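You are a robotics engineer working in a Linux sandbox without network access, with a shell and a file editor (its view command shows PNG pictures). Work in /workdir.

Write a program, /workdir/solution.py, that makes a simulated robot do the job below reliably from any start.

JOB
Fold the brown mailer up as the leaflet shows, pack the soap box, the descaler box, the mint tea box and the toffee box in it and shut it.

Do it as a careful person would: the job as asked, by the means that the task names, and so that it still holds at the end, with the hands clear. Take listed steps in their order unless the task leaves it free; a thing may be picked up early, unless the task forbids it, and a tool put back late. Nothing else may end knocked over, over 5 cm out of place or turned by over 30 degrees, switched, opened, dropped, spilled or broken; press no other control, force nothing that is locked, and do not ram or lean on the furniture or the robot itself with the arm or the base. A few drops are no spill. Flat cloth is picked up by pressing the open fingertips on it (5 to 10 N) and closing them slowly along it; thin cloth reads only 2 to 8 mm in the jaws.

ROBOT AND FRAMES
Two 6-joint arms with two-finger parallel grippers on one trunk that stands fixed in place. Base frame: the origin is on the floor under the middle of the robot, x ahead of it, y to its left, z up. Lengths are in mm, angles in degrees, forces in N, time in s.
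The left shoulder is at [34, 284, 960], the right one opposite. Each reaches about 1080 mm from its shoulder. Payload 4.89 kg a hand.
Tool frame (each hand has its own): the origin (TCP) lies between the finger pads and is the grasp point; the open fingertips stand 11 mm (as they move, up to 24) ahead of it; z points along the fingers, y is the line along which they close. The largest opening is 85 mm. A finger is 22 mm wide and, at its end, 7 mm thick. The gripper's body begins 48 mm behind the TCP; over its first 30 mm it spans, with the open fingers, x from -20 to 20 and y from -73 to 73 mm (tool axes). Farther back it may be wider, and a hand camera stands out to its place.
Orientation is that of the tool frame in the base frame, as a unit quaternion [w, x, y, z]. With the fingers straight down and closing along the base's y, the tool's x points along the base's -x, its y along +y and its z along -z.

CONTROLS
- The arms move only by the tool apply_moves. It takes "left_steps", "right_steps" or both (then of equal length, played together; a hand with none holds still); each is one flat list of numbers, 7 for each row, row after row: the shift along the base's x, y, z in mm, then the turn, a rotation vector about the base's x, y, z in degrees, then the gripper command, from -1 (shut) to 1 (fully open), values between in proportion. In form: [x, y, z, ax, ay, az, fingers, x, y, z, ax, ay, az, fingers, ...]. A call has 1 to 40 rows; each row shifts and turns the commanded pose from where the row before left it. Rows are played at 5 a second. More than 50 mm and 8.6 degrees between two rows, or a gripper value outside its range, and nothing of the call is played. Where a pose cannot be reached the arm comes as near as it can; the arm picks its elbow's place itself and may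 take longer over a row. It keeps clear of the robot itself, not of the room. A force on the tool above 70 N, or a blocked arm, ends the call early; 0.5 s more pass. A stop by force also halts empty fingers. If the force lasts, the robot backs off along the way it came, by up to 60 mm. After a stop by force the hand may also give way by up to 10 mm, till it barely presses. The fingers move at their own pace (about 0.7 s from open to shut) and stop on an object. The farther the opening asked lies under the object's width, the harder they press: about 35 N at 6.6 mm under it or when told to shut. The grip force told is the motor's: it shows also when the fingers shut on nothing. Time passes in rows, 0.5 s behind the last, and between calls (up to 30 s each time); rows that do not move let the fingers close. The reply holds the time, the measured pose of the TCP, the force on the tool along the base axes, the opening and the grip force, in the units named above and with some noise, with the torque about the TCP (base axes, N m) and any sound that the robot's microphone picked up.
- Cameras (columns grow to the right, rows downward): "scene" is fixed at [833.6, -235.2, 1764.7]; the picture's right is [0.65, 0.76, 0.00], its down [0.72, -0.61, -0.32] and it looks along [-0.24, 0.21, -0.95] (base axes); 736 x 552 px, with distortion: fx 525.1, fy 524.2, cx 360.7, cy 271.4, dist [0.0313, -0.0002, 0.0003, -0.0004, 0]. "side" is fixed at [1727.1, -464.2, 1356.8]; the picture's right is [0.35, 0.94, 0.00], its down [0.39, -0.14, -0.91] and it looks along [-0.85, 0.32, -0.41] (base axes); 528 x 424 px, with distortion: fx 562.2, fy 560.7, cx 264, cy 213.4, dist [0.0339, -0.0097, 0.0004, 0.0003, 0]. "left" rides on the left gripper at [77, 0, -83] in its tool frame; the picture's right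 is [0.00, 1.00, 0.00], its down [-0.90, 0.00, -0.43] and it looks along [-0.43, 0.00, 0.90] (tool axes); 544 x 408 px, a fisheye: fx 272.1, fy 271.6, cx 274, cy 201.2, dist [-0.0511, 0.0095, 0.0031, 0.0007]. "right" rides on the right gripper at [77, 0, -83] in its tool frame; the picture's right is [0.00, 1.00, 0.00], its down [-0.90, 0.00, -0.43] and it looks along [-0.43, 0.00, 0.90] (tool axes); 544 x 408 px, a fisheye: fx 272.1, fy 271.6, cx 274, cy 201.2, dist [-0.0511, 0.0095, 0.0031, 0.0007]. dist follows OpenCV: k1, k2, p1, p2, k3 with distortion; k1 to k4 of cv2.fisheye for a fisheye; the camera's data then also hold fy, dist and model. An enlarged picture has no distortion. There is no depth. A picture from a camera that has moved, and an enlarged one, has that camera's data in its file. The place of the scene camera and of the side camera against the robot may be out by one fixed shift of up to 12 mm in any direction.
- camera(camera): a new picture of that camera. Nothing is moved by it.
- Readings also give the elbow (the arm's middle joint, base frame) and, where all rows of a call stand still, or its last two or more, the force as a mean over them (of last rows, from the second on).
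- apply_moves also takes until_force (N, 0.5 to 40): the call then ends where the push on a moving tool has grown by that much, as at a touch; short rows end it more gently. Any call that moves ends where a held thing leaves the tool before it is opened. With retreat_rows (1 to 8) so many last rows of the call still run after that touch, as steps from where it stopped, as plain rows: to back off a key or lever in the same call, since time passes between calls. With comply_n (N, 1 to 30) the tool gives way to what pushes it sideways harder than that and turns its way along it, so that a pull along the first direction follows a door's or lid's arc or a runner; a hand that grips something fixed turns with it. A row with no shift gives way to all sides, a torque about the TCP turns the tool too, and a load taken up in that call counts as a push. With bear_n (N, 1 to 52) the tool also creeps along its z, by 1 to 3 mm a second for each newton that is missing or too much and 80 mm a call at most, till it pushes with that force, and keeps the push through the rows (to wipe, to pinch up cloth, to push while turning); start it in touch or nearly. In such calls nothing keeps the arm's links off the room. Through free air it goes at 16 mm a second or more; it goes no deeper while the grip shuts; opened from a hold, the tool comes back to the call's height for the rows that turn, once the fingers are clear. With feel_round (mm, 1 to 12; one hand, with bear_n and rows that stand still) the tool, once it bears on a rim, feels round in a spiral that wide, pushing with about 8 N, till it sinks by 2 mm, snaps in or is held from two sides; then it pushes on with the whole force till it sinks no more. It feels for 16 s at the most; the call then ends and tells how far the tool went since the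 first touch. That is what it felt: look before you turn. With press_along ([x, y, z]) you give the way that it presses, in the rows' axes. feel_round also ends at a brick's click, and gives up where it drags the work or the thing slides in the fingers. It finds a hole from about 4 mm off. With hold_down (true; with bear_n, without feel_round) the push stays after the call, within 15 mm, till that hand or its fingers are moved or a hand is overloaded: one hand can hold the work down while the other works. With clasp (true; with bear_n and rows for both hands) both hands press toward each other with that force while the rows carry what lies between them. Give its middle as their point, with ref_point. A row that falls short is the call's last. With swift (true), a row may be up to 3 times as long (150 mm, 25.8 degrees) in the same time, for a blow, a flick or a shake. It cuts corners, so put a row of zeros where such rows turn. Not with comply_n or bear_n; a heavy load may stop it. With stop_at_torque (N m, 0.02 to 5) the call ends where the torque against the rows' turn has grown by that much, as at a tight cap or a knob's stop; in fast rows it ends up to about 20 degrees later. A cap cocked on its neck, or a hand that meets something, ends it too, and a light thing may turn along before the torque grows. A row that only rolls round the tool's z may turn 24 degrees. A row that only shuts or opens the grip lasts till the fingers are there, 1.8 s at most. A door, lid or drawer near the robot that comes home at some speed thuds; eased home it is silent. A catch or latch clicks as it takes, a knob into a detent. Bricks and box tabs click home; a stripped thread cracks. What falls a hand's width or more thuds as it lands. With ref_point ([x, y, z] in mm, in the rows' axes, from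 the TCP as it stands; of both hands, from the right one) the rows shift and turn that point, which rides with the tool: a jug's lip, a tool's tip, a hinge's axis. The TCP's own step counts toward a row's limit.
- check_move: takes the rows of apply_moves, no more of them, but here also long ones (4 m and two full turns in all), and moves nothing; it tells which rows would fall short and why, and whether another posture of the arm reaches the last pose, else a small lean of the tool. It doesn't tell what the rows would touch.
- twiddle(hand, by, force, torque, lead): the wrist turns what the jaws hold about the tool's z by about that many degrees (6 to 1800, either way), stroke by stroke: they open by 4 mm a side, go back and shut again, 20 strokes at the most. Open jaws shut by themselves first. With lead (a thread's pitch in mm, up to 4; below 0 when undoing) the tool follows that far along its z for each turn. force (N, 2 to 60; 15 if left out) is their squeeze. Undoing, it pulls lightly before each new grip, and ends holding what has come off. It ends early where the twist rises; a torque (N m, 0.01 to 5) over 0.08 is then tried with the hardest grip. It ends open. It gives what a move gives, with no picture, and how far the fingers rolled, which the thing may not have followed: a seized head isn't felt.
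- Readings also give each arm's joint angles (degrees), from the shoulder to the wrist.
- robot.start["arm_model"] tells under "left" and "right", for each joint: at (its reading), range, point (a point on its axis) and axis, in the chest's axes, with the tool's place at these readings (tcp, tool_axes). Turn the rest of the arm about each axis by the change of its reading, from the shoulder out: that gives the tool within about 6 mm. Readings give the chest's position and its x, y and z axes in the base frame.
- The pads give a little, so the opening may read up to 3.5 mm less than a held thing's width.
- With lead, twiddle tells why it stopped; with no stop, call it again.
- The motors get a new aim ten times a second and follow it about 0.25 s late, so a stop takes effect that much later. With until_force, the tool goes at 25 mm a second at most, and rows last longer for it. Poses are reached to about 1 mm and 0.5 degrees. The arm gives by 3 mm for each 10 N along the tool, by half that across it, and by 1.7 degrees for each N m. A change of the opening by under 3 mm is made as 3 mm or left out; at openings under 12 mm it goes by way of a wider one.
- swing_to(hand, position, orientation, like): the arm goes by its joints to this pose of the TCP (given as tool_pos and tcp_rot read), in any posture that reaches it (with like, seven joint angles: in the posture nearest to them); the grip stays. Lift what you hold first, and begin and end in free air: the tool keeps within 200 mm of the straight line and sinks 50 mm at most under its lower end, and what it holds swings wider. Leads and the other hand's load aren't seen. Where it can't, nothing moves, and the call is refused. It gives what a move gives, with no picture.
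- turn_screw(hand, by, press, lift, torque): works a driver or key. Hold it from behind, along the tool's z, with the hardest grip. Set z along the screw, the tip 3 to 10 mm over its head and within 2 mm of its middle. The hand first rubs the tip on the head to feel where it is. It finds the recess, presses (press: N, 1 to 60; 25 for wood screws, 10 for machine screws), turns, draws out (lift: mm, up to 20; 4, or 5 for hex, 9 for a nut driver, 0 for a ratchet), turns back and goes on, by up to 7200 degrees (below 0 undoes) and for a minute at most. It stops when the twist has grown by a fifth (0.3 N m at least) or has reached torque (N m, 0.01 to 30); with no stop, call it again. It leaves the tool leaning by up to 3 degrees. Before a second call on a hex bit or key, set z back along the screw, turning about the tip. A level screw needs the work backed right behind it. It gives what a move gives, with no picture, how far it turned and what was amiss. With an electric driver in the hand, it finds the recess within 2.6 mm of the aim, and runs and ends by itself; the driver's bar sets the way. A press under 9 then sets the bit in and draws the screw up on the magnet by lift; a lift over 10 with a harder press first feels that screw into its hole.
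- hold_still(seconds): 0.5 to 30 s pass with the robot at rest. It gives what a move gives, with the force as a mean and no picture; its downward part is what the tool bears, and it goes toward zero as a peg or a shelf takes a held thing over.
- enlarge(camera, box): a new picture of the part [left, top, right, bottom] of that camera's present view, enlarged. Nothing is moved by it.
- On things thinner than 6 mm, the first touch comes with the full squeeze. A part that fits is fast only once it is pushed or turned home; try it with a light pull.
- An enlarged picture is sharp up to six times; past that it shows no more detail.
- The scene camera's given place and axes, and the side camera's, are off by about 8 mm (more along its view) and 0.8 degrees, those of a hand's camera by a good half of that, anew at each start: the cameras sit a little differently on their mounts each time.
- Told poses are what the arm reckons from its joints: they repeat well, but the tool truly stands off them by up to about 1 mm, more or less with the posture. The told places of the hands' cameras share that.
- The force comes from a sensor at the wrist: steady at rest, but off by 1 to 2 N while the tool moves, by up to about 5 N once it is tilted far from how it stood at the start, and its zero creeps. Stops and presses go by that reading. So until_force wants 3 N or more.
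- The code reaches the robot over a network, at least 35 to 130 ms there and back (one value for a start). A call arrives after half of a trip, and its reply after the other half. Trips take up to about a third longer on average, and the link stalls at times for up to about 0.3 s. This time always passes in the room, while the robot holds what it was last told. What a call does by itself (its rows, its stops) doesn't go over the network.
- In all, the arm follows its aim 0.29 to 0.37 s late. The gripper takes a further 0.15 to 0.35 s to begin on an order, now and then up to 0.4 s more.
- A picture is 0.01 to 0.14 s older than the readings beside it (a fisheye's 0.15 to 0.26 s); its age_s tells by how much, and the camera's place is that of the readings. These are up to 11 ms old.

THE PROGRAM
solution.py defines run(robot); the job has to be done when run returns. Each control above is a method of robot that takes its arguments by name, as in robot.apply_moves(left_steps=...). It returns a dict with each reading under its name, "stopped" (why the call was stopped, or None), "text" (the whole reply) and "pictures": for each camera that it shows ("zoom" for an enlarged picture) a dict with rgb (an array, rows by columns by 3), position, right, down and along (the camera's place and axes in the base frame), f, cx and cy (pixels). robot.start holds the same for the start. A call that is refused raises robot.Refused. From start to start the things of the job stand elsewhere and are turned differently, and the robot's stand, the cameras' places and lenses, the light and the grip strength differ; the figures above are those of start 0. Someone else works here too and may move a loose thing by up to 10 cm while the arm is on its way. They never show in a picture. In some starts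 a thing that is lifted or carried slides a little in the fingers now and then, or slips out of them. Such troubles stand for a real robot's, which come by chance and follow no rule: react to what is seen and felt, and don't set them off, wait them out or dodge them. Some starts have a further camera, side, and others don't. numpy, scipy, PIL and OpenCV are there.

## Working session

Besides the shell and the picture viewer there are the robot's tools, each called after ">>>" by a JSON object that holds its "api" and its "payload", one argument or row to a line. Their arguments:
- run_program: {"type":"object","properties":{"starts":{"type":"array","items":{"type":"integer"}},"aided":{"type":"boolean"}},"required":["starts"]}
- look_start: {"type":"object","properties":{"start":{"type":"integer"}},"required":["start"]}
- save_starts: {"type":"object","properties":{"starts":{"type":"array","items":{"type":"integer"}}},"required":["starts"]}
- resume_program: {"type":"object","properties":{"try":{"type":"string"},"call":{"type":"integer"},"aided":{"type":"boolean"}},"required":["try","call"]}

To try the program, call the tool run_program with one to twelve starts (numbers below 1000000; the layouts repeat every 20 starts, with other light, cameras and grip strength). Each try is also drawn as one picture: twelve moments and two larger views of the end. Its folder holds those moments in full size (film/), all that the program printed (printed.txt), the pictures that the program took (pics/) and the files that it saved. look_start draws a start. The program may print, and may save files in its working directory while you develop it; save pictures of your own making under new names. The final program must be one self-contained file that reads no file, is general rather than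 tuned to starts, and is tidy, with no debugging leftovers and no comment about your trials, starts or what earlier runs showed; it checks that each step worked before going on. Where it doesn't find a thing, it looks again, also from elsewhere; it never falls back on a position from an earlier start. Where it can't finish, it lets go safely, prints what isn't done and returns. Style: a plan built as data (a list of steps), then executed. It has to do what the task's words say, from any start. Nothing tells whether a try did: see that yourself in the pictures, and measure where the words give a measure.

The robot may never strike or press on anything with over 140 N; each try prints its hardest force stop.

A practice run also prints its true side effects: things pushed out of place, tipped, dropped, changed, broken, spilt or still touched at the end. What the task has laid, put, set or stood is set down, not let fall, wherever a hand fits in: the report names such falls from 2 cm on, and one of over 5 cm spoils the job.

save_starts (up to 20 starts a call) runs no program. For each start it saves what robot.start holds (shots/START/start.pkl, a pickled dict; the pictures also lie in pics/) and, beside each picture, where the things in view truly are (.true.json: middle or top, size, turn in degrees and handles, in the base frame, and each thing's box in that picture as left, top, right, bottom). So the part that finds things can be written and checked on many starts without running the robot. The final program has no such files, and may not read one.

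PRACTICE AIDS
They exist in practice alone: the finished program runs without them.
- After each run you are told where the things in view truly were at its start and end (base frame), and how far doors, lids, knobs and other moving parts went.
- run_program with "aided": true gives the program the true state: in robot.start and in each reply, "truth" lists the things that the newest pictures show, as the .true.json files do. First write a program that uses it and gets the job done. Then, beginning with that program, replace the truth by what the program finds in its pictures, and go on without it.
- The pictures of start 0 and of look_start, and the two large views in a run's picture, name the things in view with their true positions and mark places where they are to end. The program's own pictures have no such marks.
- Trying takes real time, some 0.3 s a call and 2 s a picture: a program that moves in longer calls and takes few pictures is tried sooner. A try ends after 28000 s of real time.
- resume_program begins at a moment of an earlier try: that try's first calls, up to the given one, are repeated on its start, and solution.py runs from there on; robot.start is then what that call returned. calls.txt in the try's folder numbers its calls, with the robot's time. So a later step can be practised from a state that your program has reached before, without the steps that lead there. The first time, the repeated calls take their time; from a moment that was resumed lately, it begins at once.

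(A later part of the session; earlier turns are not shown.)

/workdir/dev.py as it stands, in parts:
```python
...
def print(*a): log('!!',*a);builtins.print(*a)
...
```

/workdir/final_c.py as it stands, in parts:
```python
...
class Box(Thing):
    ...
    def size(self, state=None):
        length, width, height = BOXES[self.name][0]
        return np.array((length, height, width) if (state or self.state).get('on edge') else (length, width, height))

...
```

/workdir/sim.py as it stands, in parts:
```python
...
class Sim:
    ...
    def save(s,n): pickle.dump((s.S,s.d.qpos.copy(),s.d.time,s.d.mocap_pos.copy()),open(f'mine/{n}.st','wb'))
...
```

>>> {"api": "run_program", "payload": {
  "starts": [226,207,201,200,202,203,212,219,216,218,208,204]
}}

```text
start 226: the program ran to its end; ended at 1097 s after 603 calls; force stops 0; side effects: none; picture: runs/067_start226/film.png
truly, at the start (base frame, mm): brown mailer middle [732.0, 11.0, 741.0], turned 53.0 degrees; soap box middle [382.0, -87.0, 749.0], turned 98.0 degrees; brown mailer inside top [729.0, 14.0, 743.0], turned 53.0 degrees; descaler box middle [421.0, 19.0, 748.0], turned 146.0 degrees; mint tea box middle [898.0, 256.0, 749.0], turned -147.0 degrees; toffee box middle [996.0, 49.0, 748.0], turned 28.0 degrees; leaflet middle [590.0, 382.0, 873.0], turned 5.0 degrees; brown mailer left inner wall middle [614.0, -145.0, 741.0], turned to 0.0 degrees (shut 90.0, open 0.0); brown mailer left wall top middle [634.0, -119.0, 741.0], turned to 0.0 degrees (shut 90.0, open 0.0); brown mailer left outer wall middle [655.0, -92.0, 741.0], turned to -0.0 degrees (shut 90.0, open 0.0); brown mailer left back ear middle [589.0, -32.0, 741.0], turned to 0.0 degrees (shut 90.0, open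 0.0); brown mailer left front ear middle [730.0, -139.0, 741.0], turned to -0.0 degrees (shut 90.0, open 0.0); brown mailer right lid wing middle [656.0, 206.0, 741.0], turned to 0.0 degrees (shut 90.0, open 0.0); brown mailer right back ear middle [735.0, 161.0, 741.0], turned to 0.0 degrees (shut 90.0, open 0.0); brown mailer left lid wing middle [524.0, 32.0, 741.0], turned to 0.0 degrees (shut 90.0, open 0.0); brown mailer right inner wall middle [851.0, 168.0, 741.0], turned to 0.0 degrees (shut 90.0, open 0.0)
truly, at the end (base frame, mm): brown mailer middle [597.0, -82.0, 741.0], turned -90.0 degrees; soap box middle [626.0, -39.0, 752.0], turned -91.0 degrees; brown mailer inside top [601.0, -82.0, 743.0], turned -90.0 degrees; descaler box middle [626.0, -121.0, 751.0], turned 91.0 degrees; mint tea box middle [574.0, -41.0, 752.0], turned 90.0 degrees; toffee box middle [578.0, -121.0, 751.0], turned -89.0 degrees; leaflet middle [590.0, 382.0, 873.0], turned 5.0 degrees
truly, parts that move: brown mailer left inner wall turns from 90 (shut) to 0 (open) degrees: 0 at the start, 0 to 109.6 on the way, 86.9 at the end; brown mailer left wall top turns from 90 (shut) to 0 (open) degrees: 0 at the start, -0.8 to 98.1 on the way, 92.4 at the end; brown mailer left outer wall turns from 90 (shut) to 0 (open) degrees: -0 at the start, -0.4 to 90.4 on the way, 89.6 at the end; brown mailer left back ear turns from 90 (shut) to 0 (open) degrees: 0 at the start, -22.2 to 147.9 on the way, 89.8 at the end; brown mailer left front ear turns from 90 (shut) to 0 (open) degrees: -0 at the start, -22.7 to 156.2 on the way, 89.5 at the end; brown mailer right lid wing turns from 90 (shut) to 0 (open) degrees: 0 at the start, 0 to 158.6 on the way, 93.6 at the end; brown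 mailer right back ear turns from 90 (shut) to 0 (open) degrees: 0 at the start, -22.2 to 149.5 on the way, 89.5 at the end; brown mailer left lid wing turns from 90 (shut) to 0 (open) degrees: 0 at the start, 0 to 158.6 on the way, 93.8 at the end
Trying to put the mint tea box ready: the mint tea box is not in the jaws
Trying to pack the toffee box: the toffee box is out of reach
The mailer is folded, packed and shut.

start 207: the program ran to its end; ended at 962 s after 546 calls; force stops 0; side effects: none; picture: runs/067_start207/film.png
truly, at the start (base frame, mm): brown mailer middle [616.0, -46.0, 741.0], turned -32.0 degrees; soap box middle [304.0, -139.0, 749.0], turned -83.0 degrees; brown mailer inside top [618.0, -43.0, 743.0], turned -32.0 degrees; descaler box middle [352.0, 91.0, 748.0], turned 107.0 degrees; mint tea box middle [994.0, -120.0, 749.0], turned 145.0 degrees; toffee box middle [951.0, 16.0, 748.0], turned -163.0 degrees; leaflet middle [586.0, 322.0, 873.0], turned 4.0 degrees; brown mailer left lid wing middle [618.0, 163.0, 741.0], turned to 0.0 degrees (shut 90.0, open 0.0); brown mailer tuck flap middle [755.0, 176.0, 741.0], turned to -0.0 degrees (shut 90.0, open 0.0); brown mailer lid middle [710.0, 104.0, 741.0], turned to -0.0 degrees (shut 90.0, open 0.0); brown mailer left back ear middle [560.0, 93.0, 741.0], turned to 0.0 degrees (shut 90.0, open 0.0); brown mailer right front ear middle [672.0, -185.0, 741.0], turned to -0.0 degrees (shut 90.0, open 0.0); brown mailer back wall middle [664.0, 30.0, 741.0], turned to -0.0 degrees (shut 90.0, open 0.0); brown mailer right lid wing middle [804.0, 47.0, 741.0], turned to 0.0 degrees (shut 90.0, open 0.0); brown mailer right wall top middle [755.0, -132.0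, 741.0], turned to 0.0 degrees (shut 90.0, open 0.0); brown mailer right inner wall middle [783.0, -150.0, 741.0], turned to 0.0 degrees (shut 90.0, open 0.0)
truly, at the end (base frame, mm): brown mailer middle [597.0, -134.0, 741.0], turned -90.0 degrees; soap box middle [625.0, -92.0, 752.0], turned 89.0 degrees; brown mailer inside top [601.0, -134.0, 743.0], turned -90.0 degrees; descaler box middle [624.0, -174.0, 751.0], turned -90.0 degrees; mint tea box middle [574.0, -91.0, 752.0], turned -90.0 degrees; toffee box middle [576.0, -172.0, 751.0], turned 91.0 degrees; leaflet middle [586.0, 322.0, 873.0], turned 4.0 degrees
truly, parts that move: brown mailer left lid wing turns from 90 (shut) to 0 (open) degrees: 0 at the start, 0 to 158.2 on the way, 93.4 at the end; brown mailer tuck flap turns from 90 (shut) to 0 (open) degrees: -0 at the start, -0 to 115.8 on the way, 89.9 at the end; brown mailer lid turns from 90 (shut) to 0 (open) degrees: -0 at the start, -34.2 to 89.7 on the way, 89.7 at the end; brown mailer left back ear turns from 90 (shut) to 0 (open) degrees: 0 at the start, -21.1 to 146.5 on the way, 89.5 at the end; brown mailer right front ear turns from 90 (shut) to 0 (open) degrees: -0 at the start, -21.5 to 152.6 on the way, 89.5 at the end; brown mailer back wall turns from 90 (shut) to 0 (open) degrees: -0 at the start, -0 to 145.4 on the way, 90.3 at the end; brown mailer right lid wing turns from 90 (shut) to 0 (open) degrees: 0 at the start, 0 to 158.9 on the way, 93.6 at the end; brown mailer right wall top turns from 90 (shut) to 0 (open) degrees: 0 at the start, 0 to 98.3 on the way, 88.7 at the end
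The mailer is folded, packed and shut.

start 201: the program ran to its end; ended at 1018 s after 546 calls; force stops 0; side effects: none; picture: runs/067_start201/film.png
truly, at the start (base frame, mm): brown mailer middle [681.0, -97.0, 741.0], turned 35.0 degrees; soap box middle [330.0, -59.0, 749.0], turned -22.0 degrees; brown mailer inside top [679.0, -94.0, 743.0], turned 35.0 degrees; descaler box middle [420.0, 142.0, 748.0], turned -25.0 degrees; mint tea box middle [997.0, -136.0, 749.0], turned -43.0 degrees; toffee box middle [809.0, 192.0, 748.0], turned -21.0 degrees; leaflet middle [582.0, 346.0, 873.0], turned 1.0 degrees; brown mailer left inner wall middle [521.0, -210.0, 741.0], turned to 0.0 degrees (shut 90.0, open 0.0); brown mailer left front ear middle [633.0, -239.0, 741.0], turned to -0.0 degrees (shut 90.0, open 0.0); brown mailer left wall top middle [548.0, -191.0, 741.0], turned to 0.0 degrees (shut 90.0, open 0.0); brown mailer left outer wall middle [576.0, -171.0, 741.0], turned to -0.0 degrees (shut 90.0, open 0.0); brown mailer left back ear middle [532.0, -95.0, 741.0], turned to 0.0 degrees (shut 90.0, open 0.0); brown mailer front wall middle [733.0, -170.0, 741.0], turned to 0.0 degrees (shut 90.0, open 0.0); brown mailer back wall middle [630.0, -24.0, 741.0], turned to -0.0 degrees (shut 90.0, open 0.0); brown mailer left lid wing middle [489.0, -15.0, 741.0], turned to 0.0 degrees (shut 90.0, open 0.0); brown mailer right lid wing middle [668.0, 112.0, 741.0], turned to 0.0 degrees (shut 90.0, open 0.0)
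truly, at the end (base frame, mm): brown mailer middle [597.0, -134.0, 741.0], turned -90.0 degrees; soap box middle [624.0, -93.0, 752.0], turned 90.0 degrees; brown mailer inside top [601.0, -134.0, 743.0], turned -90.0 degrees; descaler box middle [624.0, -173.0, 751.0], turned -90.0 degrees; mint tea box middle [574.0, -92.0, 752.0], turned -90.0 degrees; toffee box middle [576.0, -172.0, 751.0], turned 90.0 degrees; leaflet middle [582.0, 346.0, 873.0], turned 1.0 degrees
truly, parts that move: brown mailer left inner wall turns from 90 (shut) to 0 (open) degrees: 0 at the start, 0 to 110.4 on the way, 88.4 at the end; brown mailer left front ear turns from 90 (shut) to 0 (open) degrees: -0 at the start, -23.1 to 155.3 on the way, 89.5 at the end; brown mailer left wall top turns from 90 (shut) to 0 (open) degrees: 0 at the start, -0.9 to 98.7 on the way, 90.9 at the end; brown mailer left outer wall turns from 90 (shut) to 0 (open) degrees: -0 at the start, -0.1 to 90.4 on the way, 89.6 at the end; brown mailer left back ear turns from 90 (shut) to 0 (open) degrees: 0 at the start, -20 to 147.7 on the way, 89.5 at the end; brown mailer front wall turns from 90 (shut) to 0 (open) degrees: 0 at the start, 0 to 144.7 on the way, 89.3 at the end; brown mailer back wall turns from 90 (shut) to 0 (open) degrees: -0 at the start, -0 to 144.9 on the way, 90.6 at the end; brown mailer left lid wing turns from 90 (shut) to 0 (open) degrees: 0 at the start, 0 to 159.1 on the way, 94.1 at the end
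The mailer is folded, packed and shut.

start 200: the program ran to its end; ended at 938 s after 498 calls; force stops 0; side effects: none; picture: runs/067_start200/film.png
truly, at the start (base frame, mm): brown mailer middle [632.0, -95.0, 741.0], turned -5.0 degrees; soap box middle [433.0, 116.0, 749.0], turned 87.0 degrees; brown mailer inside top [632.0, -91.0, 743.0], turned -5.0 degrees; descaler box middle [303.0, 104.0, 748.0], turned 34.0 degrees; mint tea box middle [987.0, -96.0, 749.0], turned 14.0 degrees; toffee box middle [829.0, 18.0, 748.0], turned -130.0 degrees; brown mailer front wall middle [623.0, -184.0, 741.0], turned to 0.0 degrees (shut 90.0, open 0.0); leaflet middle [562.0, 314.0, 873.0], turned 5.0 degrees; brown mailer right front ear middle [744.0, -194.0, 741.0], turned to -0.0 degrees (shut 90.0, open 0.0); brown mailer left front ear middle [503.0, -171.0, 741.0], turned to -0.0 degrees (shut 90.0, open 0.0); brown mailer right outer wall middle [760.0, -107.0, 741.0], turned to -0.0 degrees (shut 90.0, open 0.0); brown mailer tuck flap middle [657.0, 166.0, 741.0], turned to -0.0 degrees (shut 90.0, open 0.0); brown mailer right wall top middle [794.0, -111.0, 741.0], turned to 0.0 degrees (shut 90.0, open 0.0); brown mailer right inner wall middle [827.0, -114.0, 741.0], turned to 0.0 degrees (shut 90.0, open 0.0); brown mailer left outer wall middle [503.0, -83.0, 741.0], turned to -0.0 degrees (shut 90.0, open 0.0); brown mailer lid middle [649.0, 82.0, 741.0], turned to -0.0 degrees (shut 90.0, open 0.0)
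truly, at the end (base frame, mm): brown mailer middle [596.0, -137.0, 741.0], turned -90.0 degrees; soap box middle [625.0, -96.0, 752.0], turned -90.0 degrees; brown mailer inside top [600.0, -137.0, 743.0], turned -90.0 degrees; descaler box middle [625.0, -176.0, 751.0], turned -89.0 degrees; mint tea box middle [576.0, -97.0, 752.0], turned 90.0 degrees; toffee box middle [579.0, -177.0, 751.0], turned 90.0 degrees; leaflet middle [562.0, 314.0, 873.0], turned 5.0 degrees
truly, parts that move: brown mailer front wall turns from 90 (shut) to 0 (open) degrees: 0 at the start, 0 to 144.2 on the way, 89.3 at the end; brown mailer right front ear turns from 90 (shut) to 0 (open) degrees: -0 at the start, -21.9 to 153.3 on the way, 89.5 at the end; brown mailer left front ear turns from 90 (shut) to 0 (open) degrees: -0 at the start, -21.9 to 152.8 on the way, 89.5 at the end; brown mailer right outer wall turns from 90 (shut) to 0 (open) degrees: -0 at the start, -2 to 90.4 on the way, 89.6 at the end; brown mailer tuck flap turns from 90 (shut) to 0 (open) degrees: -0 at the start, -0 to 117.2 on the way, 90 at the end; brown mailer right wall top turns from 90 (shut) to 0 (open) degrees: 0 at the start, 0 to 98.6 on the way, 92.1 at the end; brown mailer right inner wall turns from 90 (shut) to 0 (open) degrees: 0 at the start, 0 to 109.3 on the way, 87.2 at the end; brown mailer left outer wall turns from 90 (shut) to 0 (open) degrees: -0 at the start, -0.2 to 90.4 on the way, 89.6 at the end
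The mailer is folded, packed and shut.

start 202: the program ran to its end; ended at 939 s after 540 calls; force stops 0; side effects: none; picture: runs/067_start202/film.png
truly, at the start (base frame, mm): brown mailer middle [677.0, -83.0, 741.0], turned -25.0 degrees; soap box middle [389.0, -51.0, 749.0], turned -74.0 degrees; brown mailer inside top [679.0, -79.0, 743.0], turned -25.0 degrees; descaler box middle [517.0, 174.0, 748.0], turned 91.0 degrees; mint tea box middle [931.0, 152.0, 749.0], turned 114.0 degrees; toffee box middle [1010.0, -46.0, 748.0], turned -139.0 degrees; leaflet middle [613.0, 376.0, 873.0], turned 6.0 degrees; brown mailer front wall middle [639.0, -163.0, 741.0], turned to 0.0 degrees (shut 90.0, open 0.0); brown mailer left lid wing middle [654.0, 125.0, 741.0], turned to 0.0 degrees (shut 90.0, open 0.0); brown mailer right front ear middle [749.0, -214.0, 741.0], turned to -0.0 degrees (shut 90.0, open 0.0); brown mailer tuck flap middle [789.0, 154.0, 741.0], turned to -0.0 degrees (shut 90.0, open 0.0); brown mailer left front ear middle [530.0, -111.0, 741.0], turned to -0.0 degrees (shut 90.0, open 0.0); brown mailer lid middle [753.0, 78.0, 741.0], turned to -0.0 degrees (shut 90.0, open 0.0); brown mailer left back ear middle [605.0, 49.0, 741.0], turned to 0.0 degrees (shut 90.0, open 0.0); brown mailer right outer wall middle [793.0, -138.0, 741.0], turned to -0.0 degrees (shut 90.0, open 0.0); brown mailer right wall top middle [824.0, -152.0, 741.0], turned to 0.0 degrees (shut 90.0, open 0.0)
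truly, at the end (base frame, mm): brown mailer middle [597.0, -87.0, 741.0], turned -89.0 degrees; soap box middle [624.0, -45.0, 752.0], turned -90.0 degrees; brown mailer inside top [601.0, -87.0, 743.0], turned -89.0 degrees; descaler box middle [624.0, -126.0, 751.0], turned -88.0 degrees; mint tea box middle [574.0, -47.0, 752.0], turned -89.0 degrees; toffee box middle [576.0, -127.0, 751.0], turned 92.0 degrees; leaflet middle [613.0, 376.0, 873.0], turned 6.0 degrees
truly, parts that move: brown mailer front wall turns from 90 (shut) to 0 (open) degrees: 0 at the start, 0 to 143.8 on the way, 89.2 at the end; brown mailer left lid wing turns from 90 (shut) to 0 (open) degrees: 0 at the start, 0 to 160 on the way, 94.7 at the end; brown mailer right front ear turns from 90 (shut) to 0 (open) degrees: -0 at the start, -20.7 to 150.3 on the way, 89.5 at the end; brown mailer tuck flap turns from 90 (shut) to 0 (open) degrees: -0 at the start, -0 to 115.7 on the way, 89.9 at the end; brown mailer left front ear turns from 90 (shut) to 0 (open) degrees: -0 at the start, -20.7 to 155.8 on the way, 89.5 at the end; brown mailer lid turns from 90 (shut) to 0 (open) degrees: -0 at the start, -31.9 to 89.8 on the way, 89.8 at the end; brown mailer left back ear turns from 90 (shut) to 0 (open) degrees: 0 at the start, -22.9 to 147.6 on the way, 89.8 at the end; brown mailer right outer wall turns from 90 (shut) to 0 (open) degrees: -0 at the start, -2 to 90.4 on the way, 89.6 at the end
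Trying to pack the soap box: the soap box is not in the jaws
Trying to pack the descaler box: the descaler box is not in the jaws
The mailer is folded, packed and shut.

start 203: the program ran to its end; ended at 909 s after 496 calls; force stops 0; side effects: none; picture: runs/067_start203/film.png
truly, at the start (base frame, mm): brown mailer middle [595.0, -172.0, 741.0], turned -37.0 degrees; soap box middle [335.0, -166.0, 749.0], turned 28.0 degrees; brown mailer inside top [597.0, -169.0, 743.0], turned -37.0 degrees; descaler box middle [294.0, -24.0, 748.0], turned 70.0 degrees; mint tea box middle [878.0, -154.0, 749.0], turned 161.0 degrees; toffee box middle [941.0, -1.0, 748.0], turned 81.0 degrees; leaflet middle [631.0, 262.0, 873.0], turned 9.0 degrees; brown mailer front wall middle [542.0, -244.0, 741.0], turned to 0.0 degrees (shut 90.0, open 0.0); brown mailer right front ear middle [640.0, -315.0, 741.0], turned to -0.0 degrees (shut 90.0, open 0.0); brown mailer right outer wall middle [699.0, -249.0, 741.0], turned to -0.0 degrees (shut 90.0, open 0.0); brown mailer left front ear middle [445.0, -170.0, 741.0], turned to -0.0 degrees (shut 90.0, open 0.0); brown mailer right wall top middle [726.0, -269.0, 741.0], turned to 0.0 degrees (shut 90.0, open 0.0); brown mailer right inner wall middle [752.0, -289.0, 741.0], turned to 0.0 degrees (shut 90.0, open 0.0); brown mailer left lid wing middle [614.0, 36.0, 741.0], turned to 0.0 degrees (shut 90.0, open 0.0); brown mailer left outer wall middle [492.0, -95.0, 741.0], turned to -0.0 degrees (shut 90.0, open 0.0); brown mailer back wall middle [649.0, -100.0, 741.0], turned to -0.0 degrees (shut 90.0, open 0.0)
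truly, at the end (base frame, mm): brown mailer middle [597.0, -188.0, 741.0], turned -91.0 degrees; soap box middle [623.0, -146.0, 752.0], turned -91.0 degrees; brown mailer inside top [601.0, -188.0, 743.0], turned -91.0 degrees; descaler box middle [623.0, -228.0, 751.0], turned -91.0 degrees; mint tea box middle [574.0, -147.0, 752.0], turned -91.0 degrees; toffee box middle [575.0, -227.0, 751.0], turned -92.0 degrees; brown mailer right wall top middle [596.0, -284.0, 803.0], turned to 90.0 degrees (shut 90.0, open 0.0)
truly, parts that move: brown mailer front wall turns from 90 (shut) to 0 (open) degrees: 0 at the start, 0 to 145.1 on the way, 89.3 at the end; brown mailer right front ear turns from 90 (shut) to 0 (open) degrees: -0 at the start, -24.2 to 152.2 on the way, 89.5 at the end; brown mailer right outer wall turns from 90 (shut) to 0 (open) degrees: -0 at the start, -2 to 90.4 on the way, 89.5 at the end; brown mailer left front ear turns from 90 (shut) to 0 (open) degrees: -0 at the start, -24.2 to 151.6 on the way, 89.5 at the end; brown mailer right wall top turns from 90 (shut) to 0 (open) degrees: 0 at the start, 0 to 98.8 on the way, 90 at the end; brown mailer right inner wall turns from 90 (shut) to 0 (open) degrees: 0 at the start, 0 to 109.3 on the way, 89.3 at the end; brown mailer left lid wing turns from 90 (shut) to 0 (open) degrees: 0 at the start, 0 to 158.3 on the way, 93.4 at the end; brown mailer left outer wall turns from 90 (shut) to 0 (open) degrees: -0 at the start, -0.2 to 90.4 on the way, 89.6 at the end
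The mailer is folded, packed and shut.

start 212: the program ran to its end; ended at 934 s after 521 calls; force stops 0; side effects: none; picture: runs/067_start212/film.png
truly, at the start (base frame, mm): brown mailer middle [659.0, -204.0, 741.0], turned -27.0 degrees; soap box middle [313.0, 8.0, 749.0], turned -77.0 degrees; brown mailer inside top [661.0, -200.0, 743.0], turned -27.0 degrees; descaler box middle [293.0, -137.0, 748.0], turned 121.0 degrees; mint tea box middle [929.0, -20.0, 749.0], turned 152.0 degrees; toffee box middle [933.0, 82.0, 748.0], turned -172.0 degrees; leaflet middle [702.0, 232.0, 873.0], turned -1.0 degrees; brown mailer right front ear middle [728.0, -337.0, 741.0], turned to -0.0 degrees (shut 90.0, open 0.0); brown mailer front wall middle [619.0, -283.0, 741.0], turned to 0.0 degrees (shut 90.0, open 0.0); brown mailer left lid wing middle [641.0, 5.0, 741.0], turned to 0.0 degrees (shut 90.0, open 0.0); brown mailer right outer wall middle [774.0, -261.0, 741.0], turned to -0.0 degrees (shut 90.0, open 0.0); brown mailer right wall top middle [804.0, -276.0, 741.0], turned to 0.0 degrees (shut 90.0, open 0.0); brown mailer right inner wall middle [834.0, -291.0, 741.0], turned to 0.0 degrees (shut 90.0, open 0.0); brown mailer left back ear middle [590.0, -71.0, 741.0], turned to 0.0 degrees (shut 90.0, open 0.0); brown mailer tuck flap middle [776.0, 31.0, 741.0], turned to -0.0 degrees (shut 90.0, open 0.0); brown mailer lid middle [738.0, -45.0, 741.0], turned to -0.0 degrees (shut 90.0, open 0.0)
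truly, at the end (base frame, mm): brown mailer middle [597.0, -235.0, 741.0], turned -89.0 degrees; soap box middle [625.0, -194.0, 752.0], turned 90.0 degrees; brown mailer inside top [601.0, -235.0, 743.0], turned -89.0 degrees; descaler box middle [626.0, -275.0, 751.0], turned -88.0 degrees; mint tea box middle [573.0, -194.0, 752.0], turned -89.0 degrees; toffee box middle [575.0, -275.0, 751.0], turned -89.0 degrees; brown mailer right wall top middle [598.0, -330.0, 802.0], turned to 91.2 degrees (shut 90.0, open 0.0); brown mailer right front ear middle [565.0, -331.0, 771.0], turned to 89.5 degrees (shut 90.0, open 0.0); brown mailer right outer wall middle [598.0, -334.0, 772.0], turned to 89.6 degrees (shut 90.0, open 0.0); brown mailer right lid wing middle [598.0, -320.0, 779.0], turned to 94.4 degrees (shut 90.0, open 0.0); brown mailer right inner wall middle [598.0, -326.0, 772.0], turned to 88.2 degrees (shut 90.0, open 0.0)
truly, parts that move: brown mailer right front ear turns from 90 (shut) to 0 (open) degrees: -0 at the start, -22.1 to 155.9 on the way, 89.5 at the end; brown mailer front wall turns from 90 (shut) to 0 (open) degrees: 0 at the start, 0 to 144.3 on the way, 89.2 at the end; brown mailer left lid wing turns from 90 (shut) to 0 (open) degrees: 0 at the start, 0 to 159 on the way, 93.9 at the end; brown mailer right outer wall turns from 90 (shut) to 0 (open) degrees: -0 at the start, -2 to 90.4 on the way, 89.6 at the end; brown mailer right wall top turns from 90 (shut) to 0 (open) degrees: 0 at the start, 0 to 98.3 on the way, 91.2 at the end; brown mailer right inner wall turns from 90 (shut) to 0 (open) degrees: 0 at the start, 0 to 108.3 on the way, 88.2 at the end; brown mailer left back ear turns from 90 (shut) to 0 (open)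 degrees: 0 at the start, -25.5 to 148.1 on the way, 89.5 at the end; brown mailer tuck flap turns from 90 (shut) to 0 (open) degrees: -0 at the start, -0 to 118.6 on the way, 89.4 at the end
Trying to put the toffee box ready: the toffee box does not stay put
The mailer is folded, packed and shut.

start 219: the program ran to its end; ended at 887 s after 494 calls; force stops 0; side effects: none; picture: runs/067_start219/film.png
truly, at the start (base frame, mm): brown mailer middle [645.0, -119.0, 741.0], turned 12.0 degrees; soap box middle [316.0, 80.0, 749.0], turned -73.0 degrees; brown mailer inside top [644.0, -115.0, 743.0], turned 12.0 degrees; descaler box middle [357.0, -54.0, 748.0], turned 99.0 degrees; mint tea box middle [950.0, -151.0, 749.0], turned -103.0 degrees; toffee box middle [827.0, 97.0, 748.0], turned -163.0 degrees; leaflet middle [654.0, 291.0, 873.0], turned -1.0 degrees; brown mailer left front ear middle [544.0, -230.0, 741.0], turned to -0.0 degrees (shut 90.0, open 0.0); brown mailer front wall middle [663.0, -207.0, 741.0], turned to 0.0 degrees (shut 90.0, open 0.0); brown mailer tuck flap middle [591.0, 137.0, 741.0], turned to -0.0 degrees (shut 90.0, open 0.0); brown mailer left outer wall middle [519.0, -146.0, 741.0], turned to -0.0 degrees (shut 90.0, open 0.0); brown mailer left wall top middle [486.0, -153.0, 741.0], turned to 0.0 degrees (shut 90.0, open 0.0); brown mailer lid middle [609.0, 54.0, 741.0], turned to -0.0 degrees (shut 90.0, open 0.0); brown mailer left lid wing middle [501.0, 33.0, 741.0], turned to 0.0 degrees (shut 90.0, open 0.0); brown mailer left inner wall middle [453.0, -159.0, 741.0], turned to 0.0 degrees (shut 90.0, open 0.0); brown mailer right front ear middle [782.0, -181.0, 741.0], turned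 to -0.0 degrees (shut 90.0, open 0.0)
truly, at the end (base frame, mm): brown mailer middle [598.0, -182.0, 741.0], turned -90.0 degrees; soap box middle [625.0, -141.0, 752.0], turned 89.0 degrees; brown mailer inside top [602.0, -182.0, 743.0], turned -90.0 degrees; descaler box middle [626.0, -222.0, 751.0], turned -90.0 degrees; mint tea box middle [577.0, -140.0, 752.0], turned 89.0 degrees; toffee box middle [577.0, -221.0, 751.0], turned 90.0 degrees
truly, parts that move: brown mailer left front ear turns from 90 (shut) to 0 (open) degrees: -0 at the start, -24 to 149.5 on the way, 89.5 at the end; brown mailer front wall turns from 90 (shut) to 0 (open) degrees: 0 at the start, 0 to 145 on the way, 89.3 at the end; brown mailer tuck flap turns from 90 (shut) to 0 (open) degrees: -0 at the start, -0.2 to 116.1 on the way, 89.7 at the end; brown mailer left outer wall turns from 90 (shut) to 0 (open) degrees: -0 at the start, -0.1 to 90.4 on the way, 89.6 at the end; brown mailer left wall top turns from 90 (shut) to 0 (open) degrees: 0 at the start, -0.9 to 98.2 on the way, 91.2 at the end; brown mailer lid turns from 90 (shut) to 0 (open) degrees: -0 at the start, -32.5 to 90 on the way, 89.9 at the end; brown mailer left lid wing turns from 90 (shut) to 0 (open) degrees: 0 at the start, 0 to 161.8 on the way, 95.5 at the end; brown mailer left inner wall turns from 90 (shut) to 0 (open) degrees: 0 at the start, 0 to 110.6 on the way, 88.1 at the end
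The mailer is folded, packed and shut.

start 216: the program ran to its end; ended at 926 s after 513 calls; force stops 0; side effects: none; picture: runs/067_start216/film.png
truly, at the start (base frame, mm): brown mailer middle [628.0, -80.0, 741.0], turned -2.0 degrees; soap box middle [338.0, -109.0, 749.0], turned 53.0 degrees; brown mailer inside top [628.0, -76.0, 743.0], turned -2.0 degrees; descaler box middle [402.0, 107.0, 748.0], turned -167.0 degrees; mint tea box middle [937.0, -102.0, 749.0], turned -131.0 degrees; toffee box middle [902.0, 95.0, 748.0], turned 140.0 degrees; leaflet middle [682.0, 318.0, 873.0], turned -6.0 degrees; brown mailer tuck flap middle [636.0, 182.0, 741.0], turned to -0.0 degrees (shut 90.0, open 0.0); brown mailer left lid wing middle [524.0, 102.0, 741.0], turned to 0.0 degrees (shut 90.0, open 0.0); brown mailer lid middle [633.0, 98.0, 741.0], turned to -0.0 degrees (shut 90.0, open 0.0); brown mailer front wall middle [625.0, -169.0, 741.0], turned to 0.0 degrees (shut 90.0, open 0.0); brown mailer left front ear middle [504.0, -164.0, 741.0], turned to -0.0 degrees (shut 90.0, open 0.0); brown mailer right lid wing middle [743.0, 95.0, 741.0], turned to 0.0 degrees (shut 90.0, open 0.0); brown mailer back wall middle [631.0, 10.0, 741.0], turned to -0.0 degrees (shut 90.0, open 0.0); brown mailer left back ear middle [509.0, 12.0, 741.0], turned to 0.0 degrees (shut 90.0, open 0.0); brown mailer right front ear middle [746.0, -172.0, 741.0], turned to -0.0 degrees (shut 90.0, open 0.0)
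truly, at the end (base frame, mm): brown mailer middle [598.0, -134.0, 741.0], turned -91.0 degrees; soap box middle [626.0, -92.0, 752.0], turned -91.0 degrees; brown mailer inside top [602.0, -134.0, 743.0], turned -91.0 degrees; descaler box middle [624.0, -173.0, 751.0], turned 90.0 degrees; mint tea box middle [576.0, -93.0, 752.0], turned 89.0 degrees; toffee box middle [576.0, -172.0, 751.0], turned 90.0 degrees
truly, parts that move: brown mailer tuck flap turns from 90 (shut) to 0 (open) degrees: -0 at the start, -0 to 116.1 on the way, 89.4 at the end; brown mailer left lid wing turns from 90 (shut) to 0 (open) degrees: 0 at the start, 0 to 159.9 on the way, 94.4 at the end; brown mailer lid turns from 90 (shut) to 0 (open) degrees: -0 at the start, -32.6 to 90.2 on the way, 90.2 at the end; brown mailer front wall turns from 90 (shut) to 0 (open) degrees: 0 at the start, 0 to 144.5 on the way, 89.3 at the end; brown mailer left front ear turns from 90 (shut) to 0 (open) degrees: -0 at the start, -22.5 to 153.4 on the way, 89.5 at the end; brown mailer right lid wing turns from 90 (shut) to 0 (open) degrees: 0 at the start, 0 to 158.6 on the way, 93.8 at the end; brown mailer back wall turns from 90 (shut) to 0 (open) degrees: -0 at the start, -0 to 145.8 on the way, 90.1 at the end; brown mailer left back ear turns from 90 (shut) to 0 (open) degrees: 0 at the start, -22.3 to 150 on the way, 89.5 at the end
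The mailer is folded, packed and shut.

start 218: the program ran to its end; ended at 994 s after 515 calls; force stops 0; side effects: none; picture: runs/067_start218/film.png
truly, at the start (base frame, mm): brown mailer middle [655.0, -78.0, 741.0], turned -16.0 degrees; soap box middle [369.0, 144.0, 749.0], turned 40.0 degrees; brown mailer inside top [656.0, -74.0, 743.0], turned -16.0 degrees; descaler box middle [514.0, 136.0, 748.0], turned 16.0 degrees; mint tea box middle [1025.0, 155.0, 749.0], turned -50.0 degrees; toffee box middle [890.0, 20.0, 748.0], turned 53.0 degrees; leaflet middle [619.0, 365.0, 873.0], turned 6.0 degrees; brown mailer front wall middle [631.0, -164.0, 741.0], turned to 0.0 degrees (shut 90.0, open 0.0); brown mailer right front ear middle [748.0, -195.0, 741.0], turned to -0.0 degrees (shut 90.0, open 0.0); brown mailer right outer wall middle [780.0, -113.0, 741.0], turned to -0.0 degrees (shut 90.0, open 0.0); brown mailer right wall top middle [812.0, -122.0, 741.0], turned to 0.0 degrees (shut 90.0, open 0.0); brown mailer left front ear middle [515.0, -130.0, 741.0], turned to -0.0 degrees (shut 90.0, open 0.0); brown mailer right inner wall middle [844.0, -131.0, 741.0], turned to 0.0 degrees (shut 90.0, open 0.0); brown mailer back wall middle [679.0, 8.0, 741.0], turned to -0.0 degrees (shut 90.0, open 0.0); brown mailer right back ear middle [796.0, -26.0, 741.0], turned to 0.0 degrees (shut 90.0, open 0.0); brown mailer left outer wall middle [531.0, -43.0, 741.0], turned to -0.0 degrees (shut 90.0, open 0.0)
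truly, at the end (base frame, mm): brown mailer middle [599.0, -83.0, 741.0], turned -90.0 degrees; soap box middle [626.0, -40.0, 752.0], turned -91.0 degrees; brown mailer inside top [603.0, -83.0, 743.0], turned -90.0 degrees; descaler box middle [627.0, -122.0, 751.0], turned -90.0 degrees; mint tea box middle [576.0, -43.0, 752.0], turned 90.0 degrees; toffee box middle [578.0, -122.0, 751.0], turned -90.0 degrees; leaflet middle [619.0, 365.0, 873.0], turned 6.0 degrees
truly, parts that move: brown mailer front wall turns from 90 (shut) to 0 (open) degrees: 0 at the start, 0 to 144.4 on the way, 89.2 at the end; brown mailer right front ear turns from 90 (shut) to 0 (open) degrees: -0 at the start, -22.4 to 152.3 on the way, 89.5 at the end; brown mailer right outer wall turns from 90 (shut) to 0 (open) degrees: -0 at the start, -2 to 90.4 on the way, 89.6 at the end; brown mailer right wall top turns from 90 (shut) to 0 (open) degrees: 0 at the start, 0 to 98.7 on the way, 92.4 at the end; brown mailer left front ear turns from 90 (shut) to 0 (open) degrees: -0 at the start, -22.4 to 155.3 on the way, 89.5 at the end; brown mailer right inner wall turns from 90 (shut) to 0 (open) degrees: 0 at the start, 0 to 109.9 on the way, 86.9 at the end; brown mailer back wall turns from 90 (shut) to 0 (open) degrees: -0 at the start, -0 to 145 on the way, 90.5 at the end; brown mailer right back ear turns from 90 (shut) to 0 (open) degrees: 0 at the start, -7.2 to 152.2 on the way, 89.5 at the end
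Trying to put the toffee box ready: the toffee box is not to be seen as expected
The mailer is folded, packed and shut.

start 208: the program ran to its end; ended at 943 s after 510 calls; force stops 0; side effects: none; picture: runs/067_start208/film.png
truly, at the start (base frame, mm): brown mailer middle [600.0, -47.0, 741.0], turned 0.0 degrees; soap box middle [348.0, 99.0, 749.0], turned 169.0 degrees; brown mailer inside top [600.0, -43.0, 743.0], turned 0.0 degrees; descaler box middle [375.0, -150.0, 748.0], turned -174.0 degrees; mint tea box middle [787.0, 142.0, 749.0], turned 79.0 degrees; toffee box middle [959.0, -8.0, 748.0], turned -88.0 degrees; leaflet middle [644.0, 370.0, 873.0], turned -4.0 degrees; brown mailer tuck flap middle [601.0, 214.0, 741.0], turned to -0.0 degrees (shut 90.0, open 0.0); brown mailer right front ear middle [721.0, -136.0, 741.0], turned to -0.0 degrees (shut 90.0, open 0.0); brown mailer front wall middle [599.0, -137.0, 741.0], turned to 0.0 degrees (shut 90.0, open 0.0); brown mailer right lid wing middle [710.0, 131.0, 741.0], turned to 0.0 degrees (shut 90.0, open 0.0); brown mailer lid middle [601.0, 130.0, 741.0], turned to -0.0 degrees (shut 90.0, open 0.0); brown mailer right outer wall middle [729.0, -48.0, 741.0], turned to -0.0 degrees (shut 90.0, open 0.0); brown mailer left lid wing middle [491.0, 132.0, 741.0], turned to 0.0 degrees (shut 90.0, open 0.0); brown mailer right wall top middle [763.0, -48.0, 741.0], turned to 0.0 degrees (shut 90.0, open 0.0); brown mailer right inner wall middle [796.0, -48.0, 741.0], turned to 0.0 degrees (shut 90.0, open 0.0)
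truly, at the end (base frame, mm): brown mailer middle [596.0, -84.0, 741.0], turned -90.0 degrees; soap box middle [623.0, -43.0, 752.0], turned -90.0 degrees; brown mailer inside top [600.0, -84.0, 743.0], turned -90.0 degrees; descaler box middle [622.0, -123.0, 751.0], turned 91.0 degrees; mint tea box middle [573.0, -42.0, 752.0], turned -90.0 degrees; toffee box middle [574.0, -122.0, 751.0], turned 91.0 degrees; leaflet middle [644.0, 370.0, 873.0], turned -4.0 degrees
truly, parts that move: brown mailer tuck flap turns from 90 (shut) to 0 (open) degrees: -0 at the start, -0 to 116.8 on the way, 90 at the end; brown mailer right front ear turns from 90 (shut) to 0 (open) degrees: -0 at the start, -22.4 to 148.8 on the way, 89.5 at the end; brown mailer front wall turns from 90 (shut) to 0 (open) degrees: 0 at the start, 0 to 144.4 on the way, 89.3 at the end; brown mailer right lid wing turns from 90 (shut) to 0 (open) degrees: 0 at the start, 0 to 160.1 on the way, 94.6 at the end; brown mailer lid turns from 90 (shut) to 0 (open) degrees: -0 at the start, -32.1 to 89.6 on the way, 89.6 at the end; brown mailer right outer wall turns from 90 (shut) to 0 (open) degrees: -0 at the start, -2 to 90.4 on the way, 89.5 at the end; brown mailer left lid wing turns from 90 (shut) to 0 (open) degrees: 0 at the start, 0 to 159.4 on the way, 94.2 at the end; brown mailer right wall top turns from 90 (shut) to 0 (open) degrees: 0 at the start, 0 to 98.8 on the way, 90.8 at the end
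The mailer is folded, packed and shut.

start 204: the program ran to its end; ended at 1077 s after 586 calls; force stops 0; side effects: none; picture: runs/067_start204/film.png
truly, at the start (base frame, mm): brown mailer middle [694.0, -76.0, 741.0], turned 14.0 degrees; soap box middle [371.0, -41.0, 749.0], turned -128.0 degrees; brown mailer inside top [693.0, -72.0, 743.0], turned 14.0 degrees; descaler box middle [467.0, 12.0, 748.0], turned -18.0 degrees; mint tea box middle [889.0, 85.0, 749.0], turned -74.0 degrees; toffee box middle [986.0, 129.0, 748.0], turned -45.0 degrees; brown mailer left front ear middle [598.0, -191.0, 741.0], turned to -0.0 degrees (shut 90.0, open 0.0); brown mailer front wall middle [716.0, -162.0, 741.0], turned to 0.0 degrees (shut 90.0, open 0.0); brown mailer left outer wall middle [569.0, -107.0, 741.0], turned to -0.0 degrees (shut 90.0, open 0.0); brown mailer left wall top middle [536.0, -115.0, 741.0], turned to 0.0 degrees (shut 90.0, open 0.0); leaflet middle [645.0, 394.0, 873.0], turned -2.0 degrees; brown mailer left inner wall middle [504.0, -123.0, 741.0], turned to 0.0 degrees (shut 90.0, open 0.0); brown mailer tuck flap middle [631.0, 178.0, 741.0], turned to -0.0 degrees (shut 90.0, open 0.0); brown mailer left lid wing middle [545.0, 71.0, 741.0], turned to 0.0 degrees (shut 90.0, open 0.0); brown mailer lid middle [652.0, 96.0, 741.0], turned to -0.0 degrees (shut 90.0, open 0.0); brown mailer right front ear middle [833.0, -132.0, 741.0], turned to -0.0 degrees (shut 90.0, open 0.0)
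truly, at the end (base frame, mm): brown mailer middle [602.0, -80.0, 741.0], turned -89.0 degrees; soap box middle [629.0, -38.0, 752.0], turned 91.0 degrees; brown mailer inside top [606.0, -80.0, 743.0], turned -89.0 degrees; descaler box middle [631.0, -120.0, 751.0], turned 92.0 degrees; mint tea box middle [579.0, -41.0, 752.0], turned 91.0 degrees; toffee box middle [582.0, -120.0, 751.0], turned 92.0 degrees; leaflet middle [645.0, 394.0, 873.0], turned -2.0 degrees
truly, parts that move: brown mailer left front ear turns from 90 (shut) to 0 (open) degrees: -0 at the start, -21.4 to 154.5 on the way, 89.5 at the end; brown mailer front wall turns from 90 (shut) to 0 (open) degrees: 0 at the start, 0 to 144.1 on the way, 89.3 at the end; brown mailer left outer wall turns from 90 (shut) to 0 (open) degrees: -0 at the start, -0.4 to 90.4 on the way, 89.5 at the end; brown mailer left wall top turns from 90 (shut) to 0 (open) degrees: 0 at the start, -0.9 to 98.5 on the way, 88.3 at the end; brown mailer left inner wall turns from 90 (shut) to 0 (open) degrees: 0 at the start, 0 to 110.2 on the way, 91 at the end; brown mailer tuck flap turns from 90 (shut) to 0 (open) degrees: -0 at the start, -0 to 117.2 on the way, 89.4 at the end; brown mailer left lid wing turns from 90 (shut) to 0 (open) degrees: 0 at the start, 0 to 160.8 on the way, 95.1 at the end; brown mailer lid turns from 90 (shut) to 0 (open) degrees: -0 at the start, -35 to 90.2 on the way, 90.2 at the end
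Trying to roll the right inner wall over and lock it: the side wall is not in the jaws
Trying to pack the mint tea box: the mint tea box is not to be seen as expected
The mailer is folded, packed and shut.
```

```bash
cd /workdir && cmp solution.py final_c.py && echo same && wc solution.py && ls runs | tail -15 && python3 - <<'E'
import glob
from PIL import Image, ImageDraw
ds=sorted(glob.glob('runs/067_*/'))
ims=[]
for d in ds:
    f=sorted(glob.glob(d+'film/*.png'))[-1]
    im=Image.open(f).convert('RGB'); print(f, im.size)
    im=im.resize((490,int(490*im.size[1]/im.size[0])))
    ImageDraw.Draw(im).text((4,4),d,fill=(255,255,0))
    ims.append(im)
h=max(i.size[1] for i in ims)
M=Image.new('RGB',(490*4,h*3))
for k,i in enumerate(ims): M.paste(i,(490*(k%4),h*(k//4)))
M.save('m067.png')
E
```

```text
same
 1585  9840 77865 solution.py
066_start197
066_start199
066_start206
067_start200
067_start201
067_start202
067_start203
067_start204
067_start207
067_start208
067_start212
067_start216
067_start218
067_start219
067_start226
runs/067_start200/film/11_938s.png (640, 400)
runs/067_start201/film/11_1018s.png (640, 400)
runs/067_start202/film/11_939s.png (640, 400)
runs/067_start203/film/11_909s.png (640, 400)
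runs/067_start204/film/11_1077s.png (640, 400)
runs/067_start207/film/11_962s.png (640, 400)
runs/067_start208/film/11_943s.png (640, 400)
runs/067_start212/film/11_934s.png (640, 400)
runs/067_start216/film/11_926s.png (640, 400)
runs/067_start218/film/11_994s.png (640, 400)
runs/067_start219/film/11_887s.png (640, 400)
runs/067_start226/film/11_1097s.png (640, 400)
```

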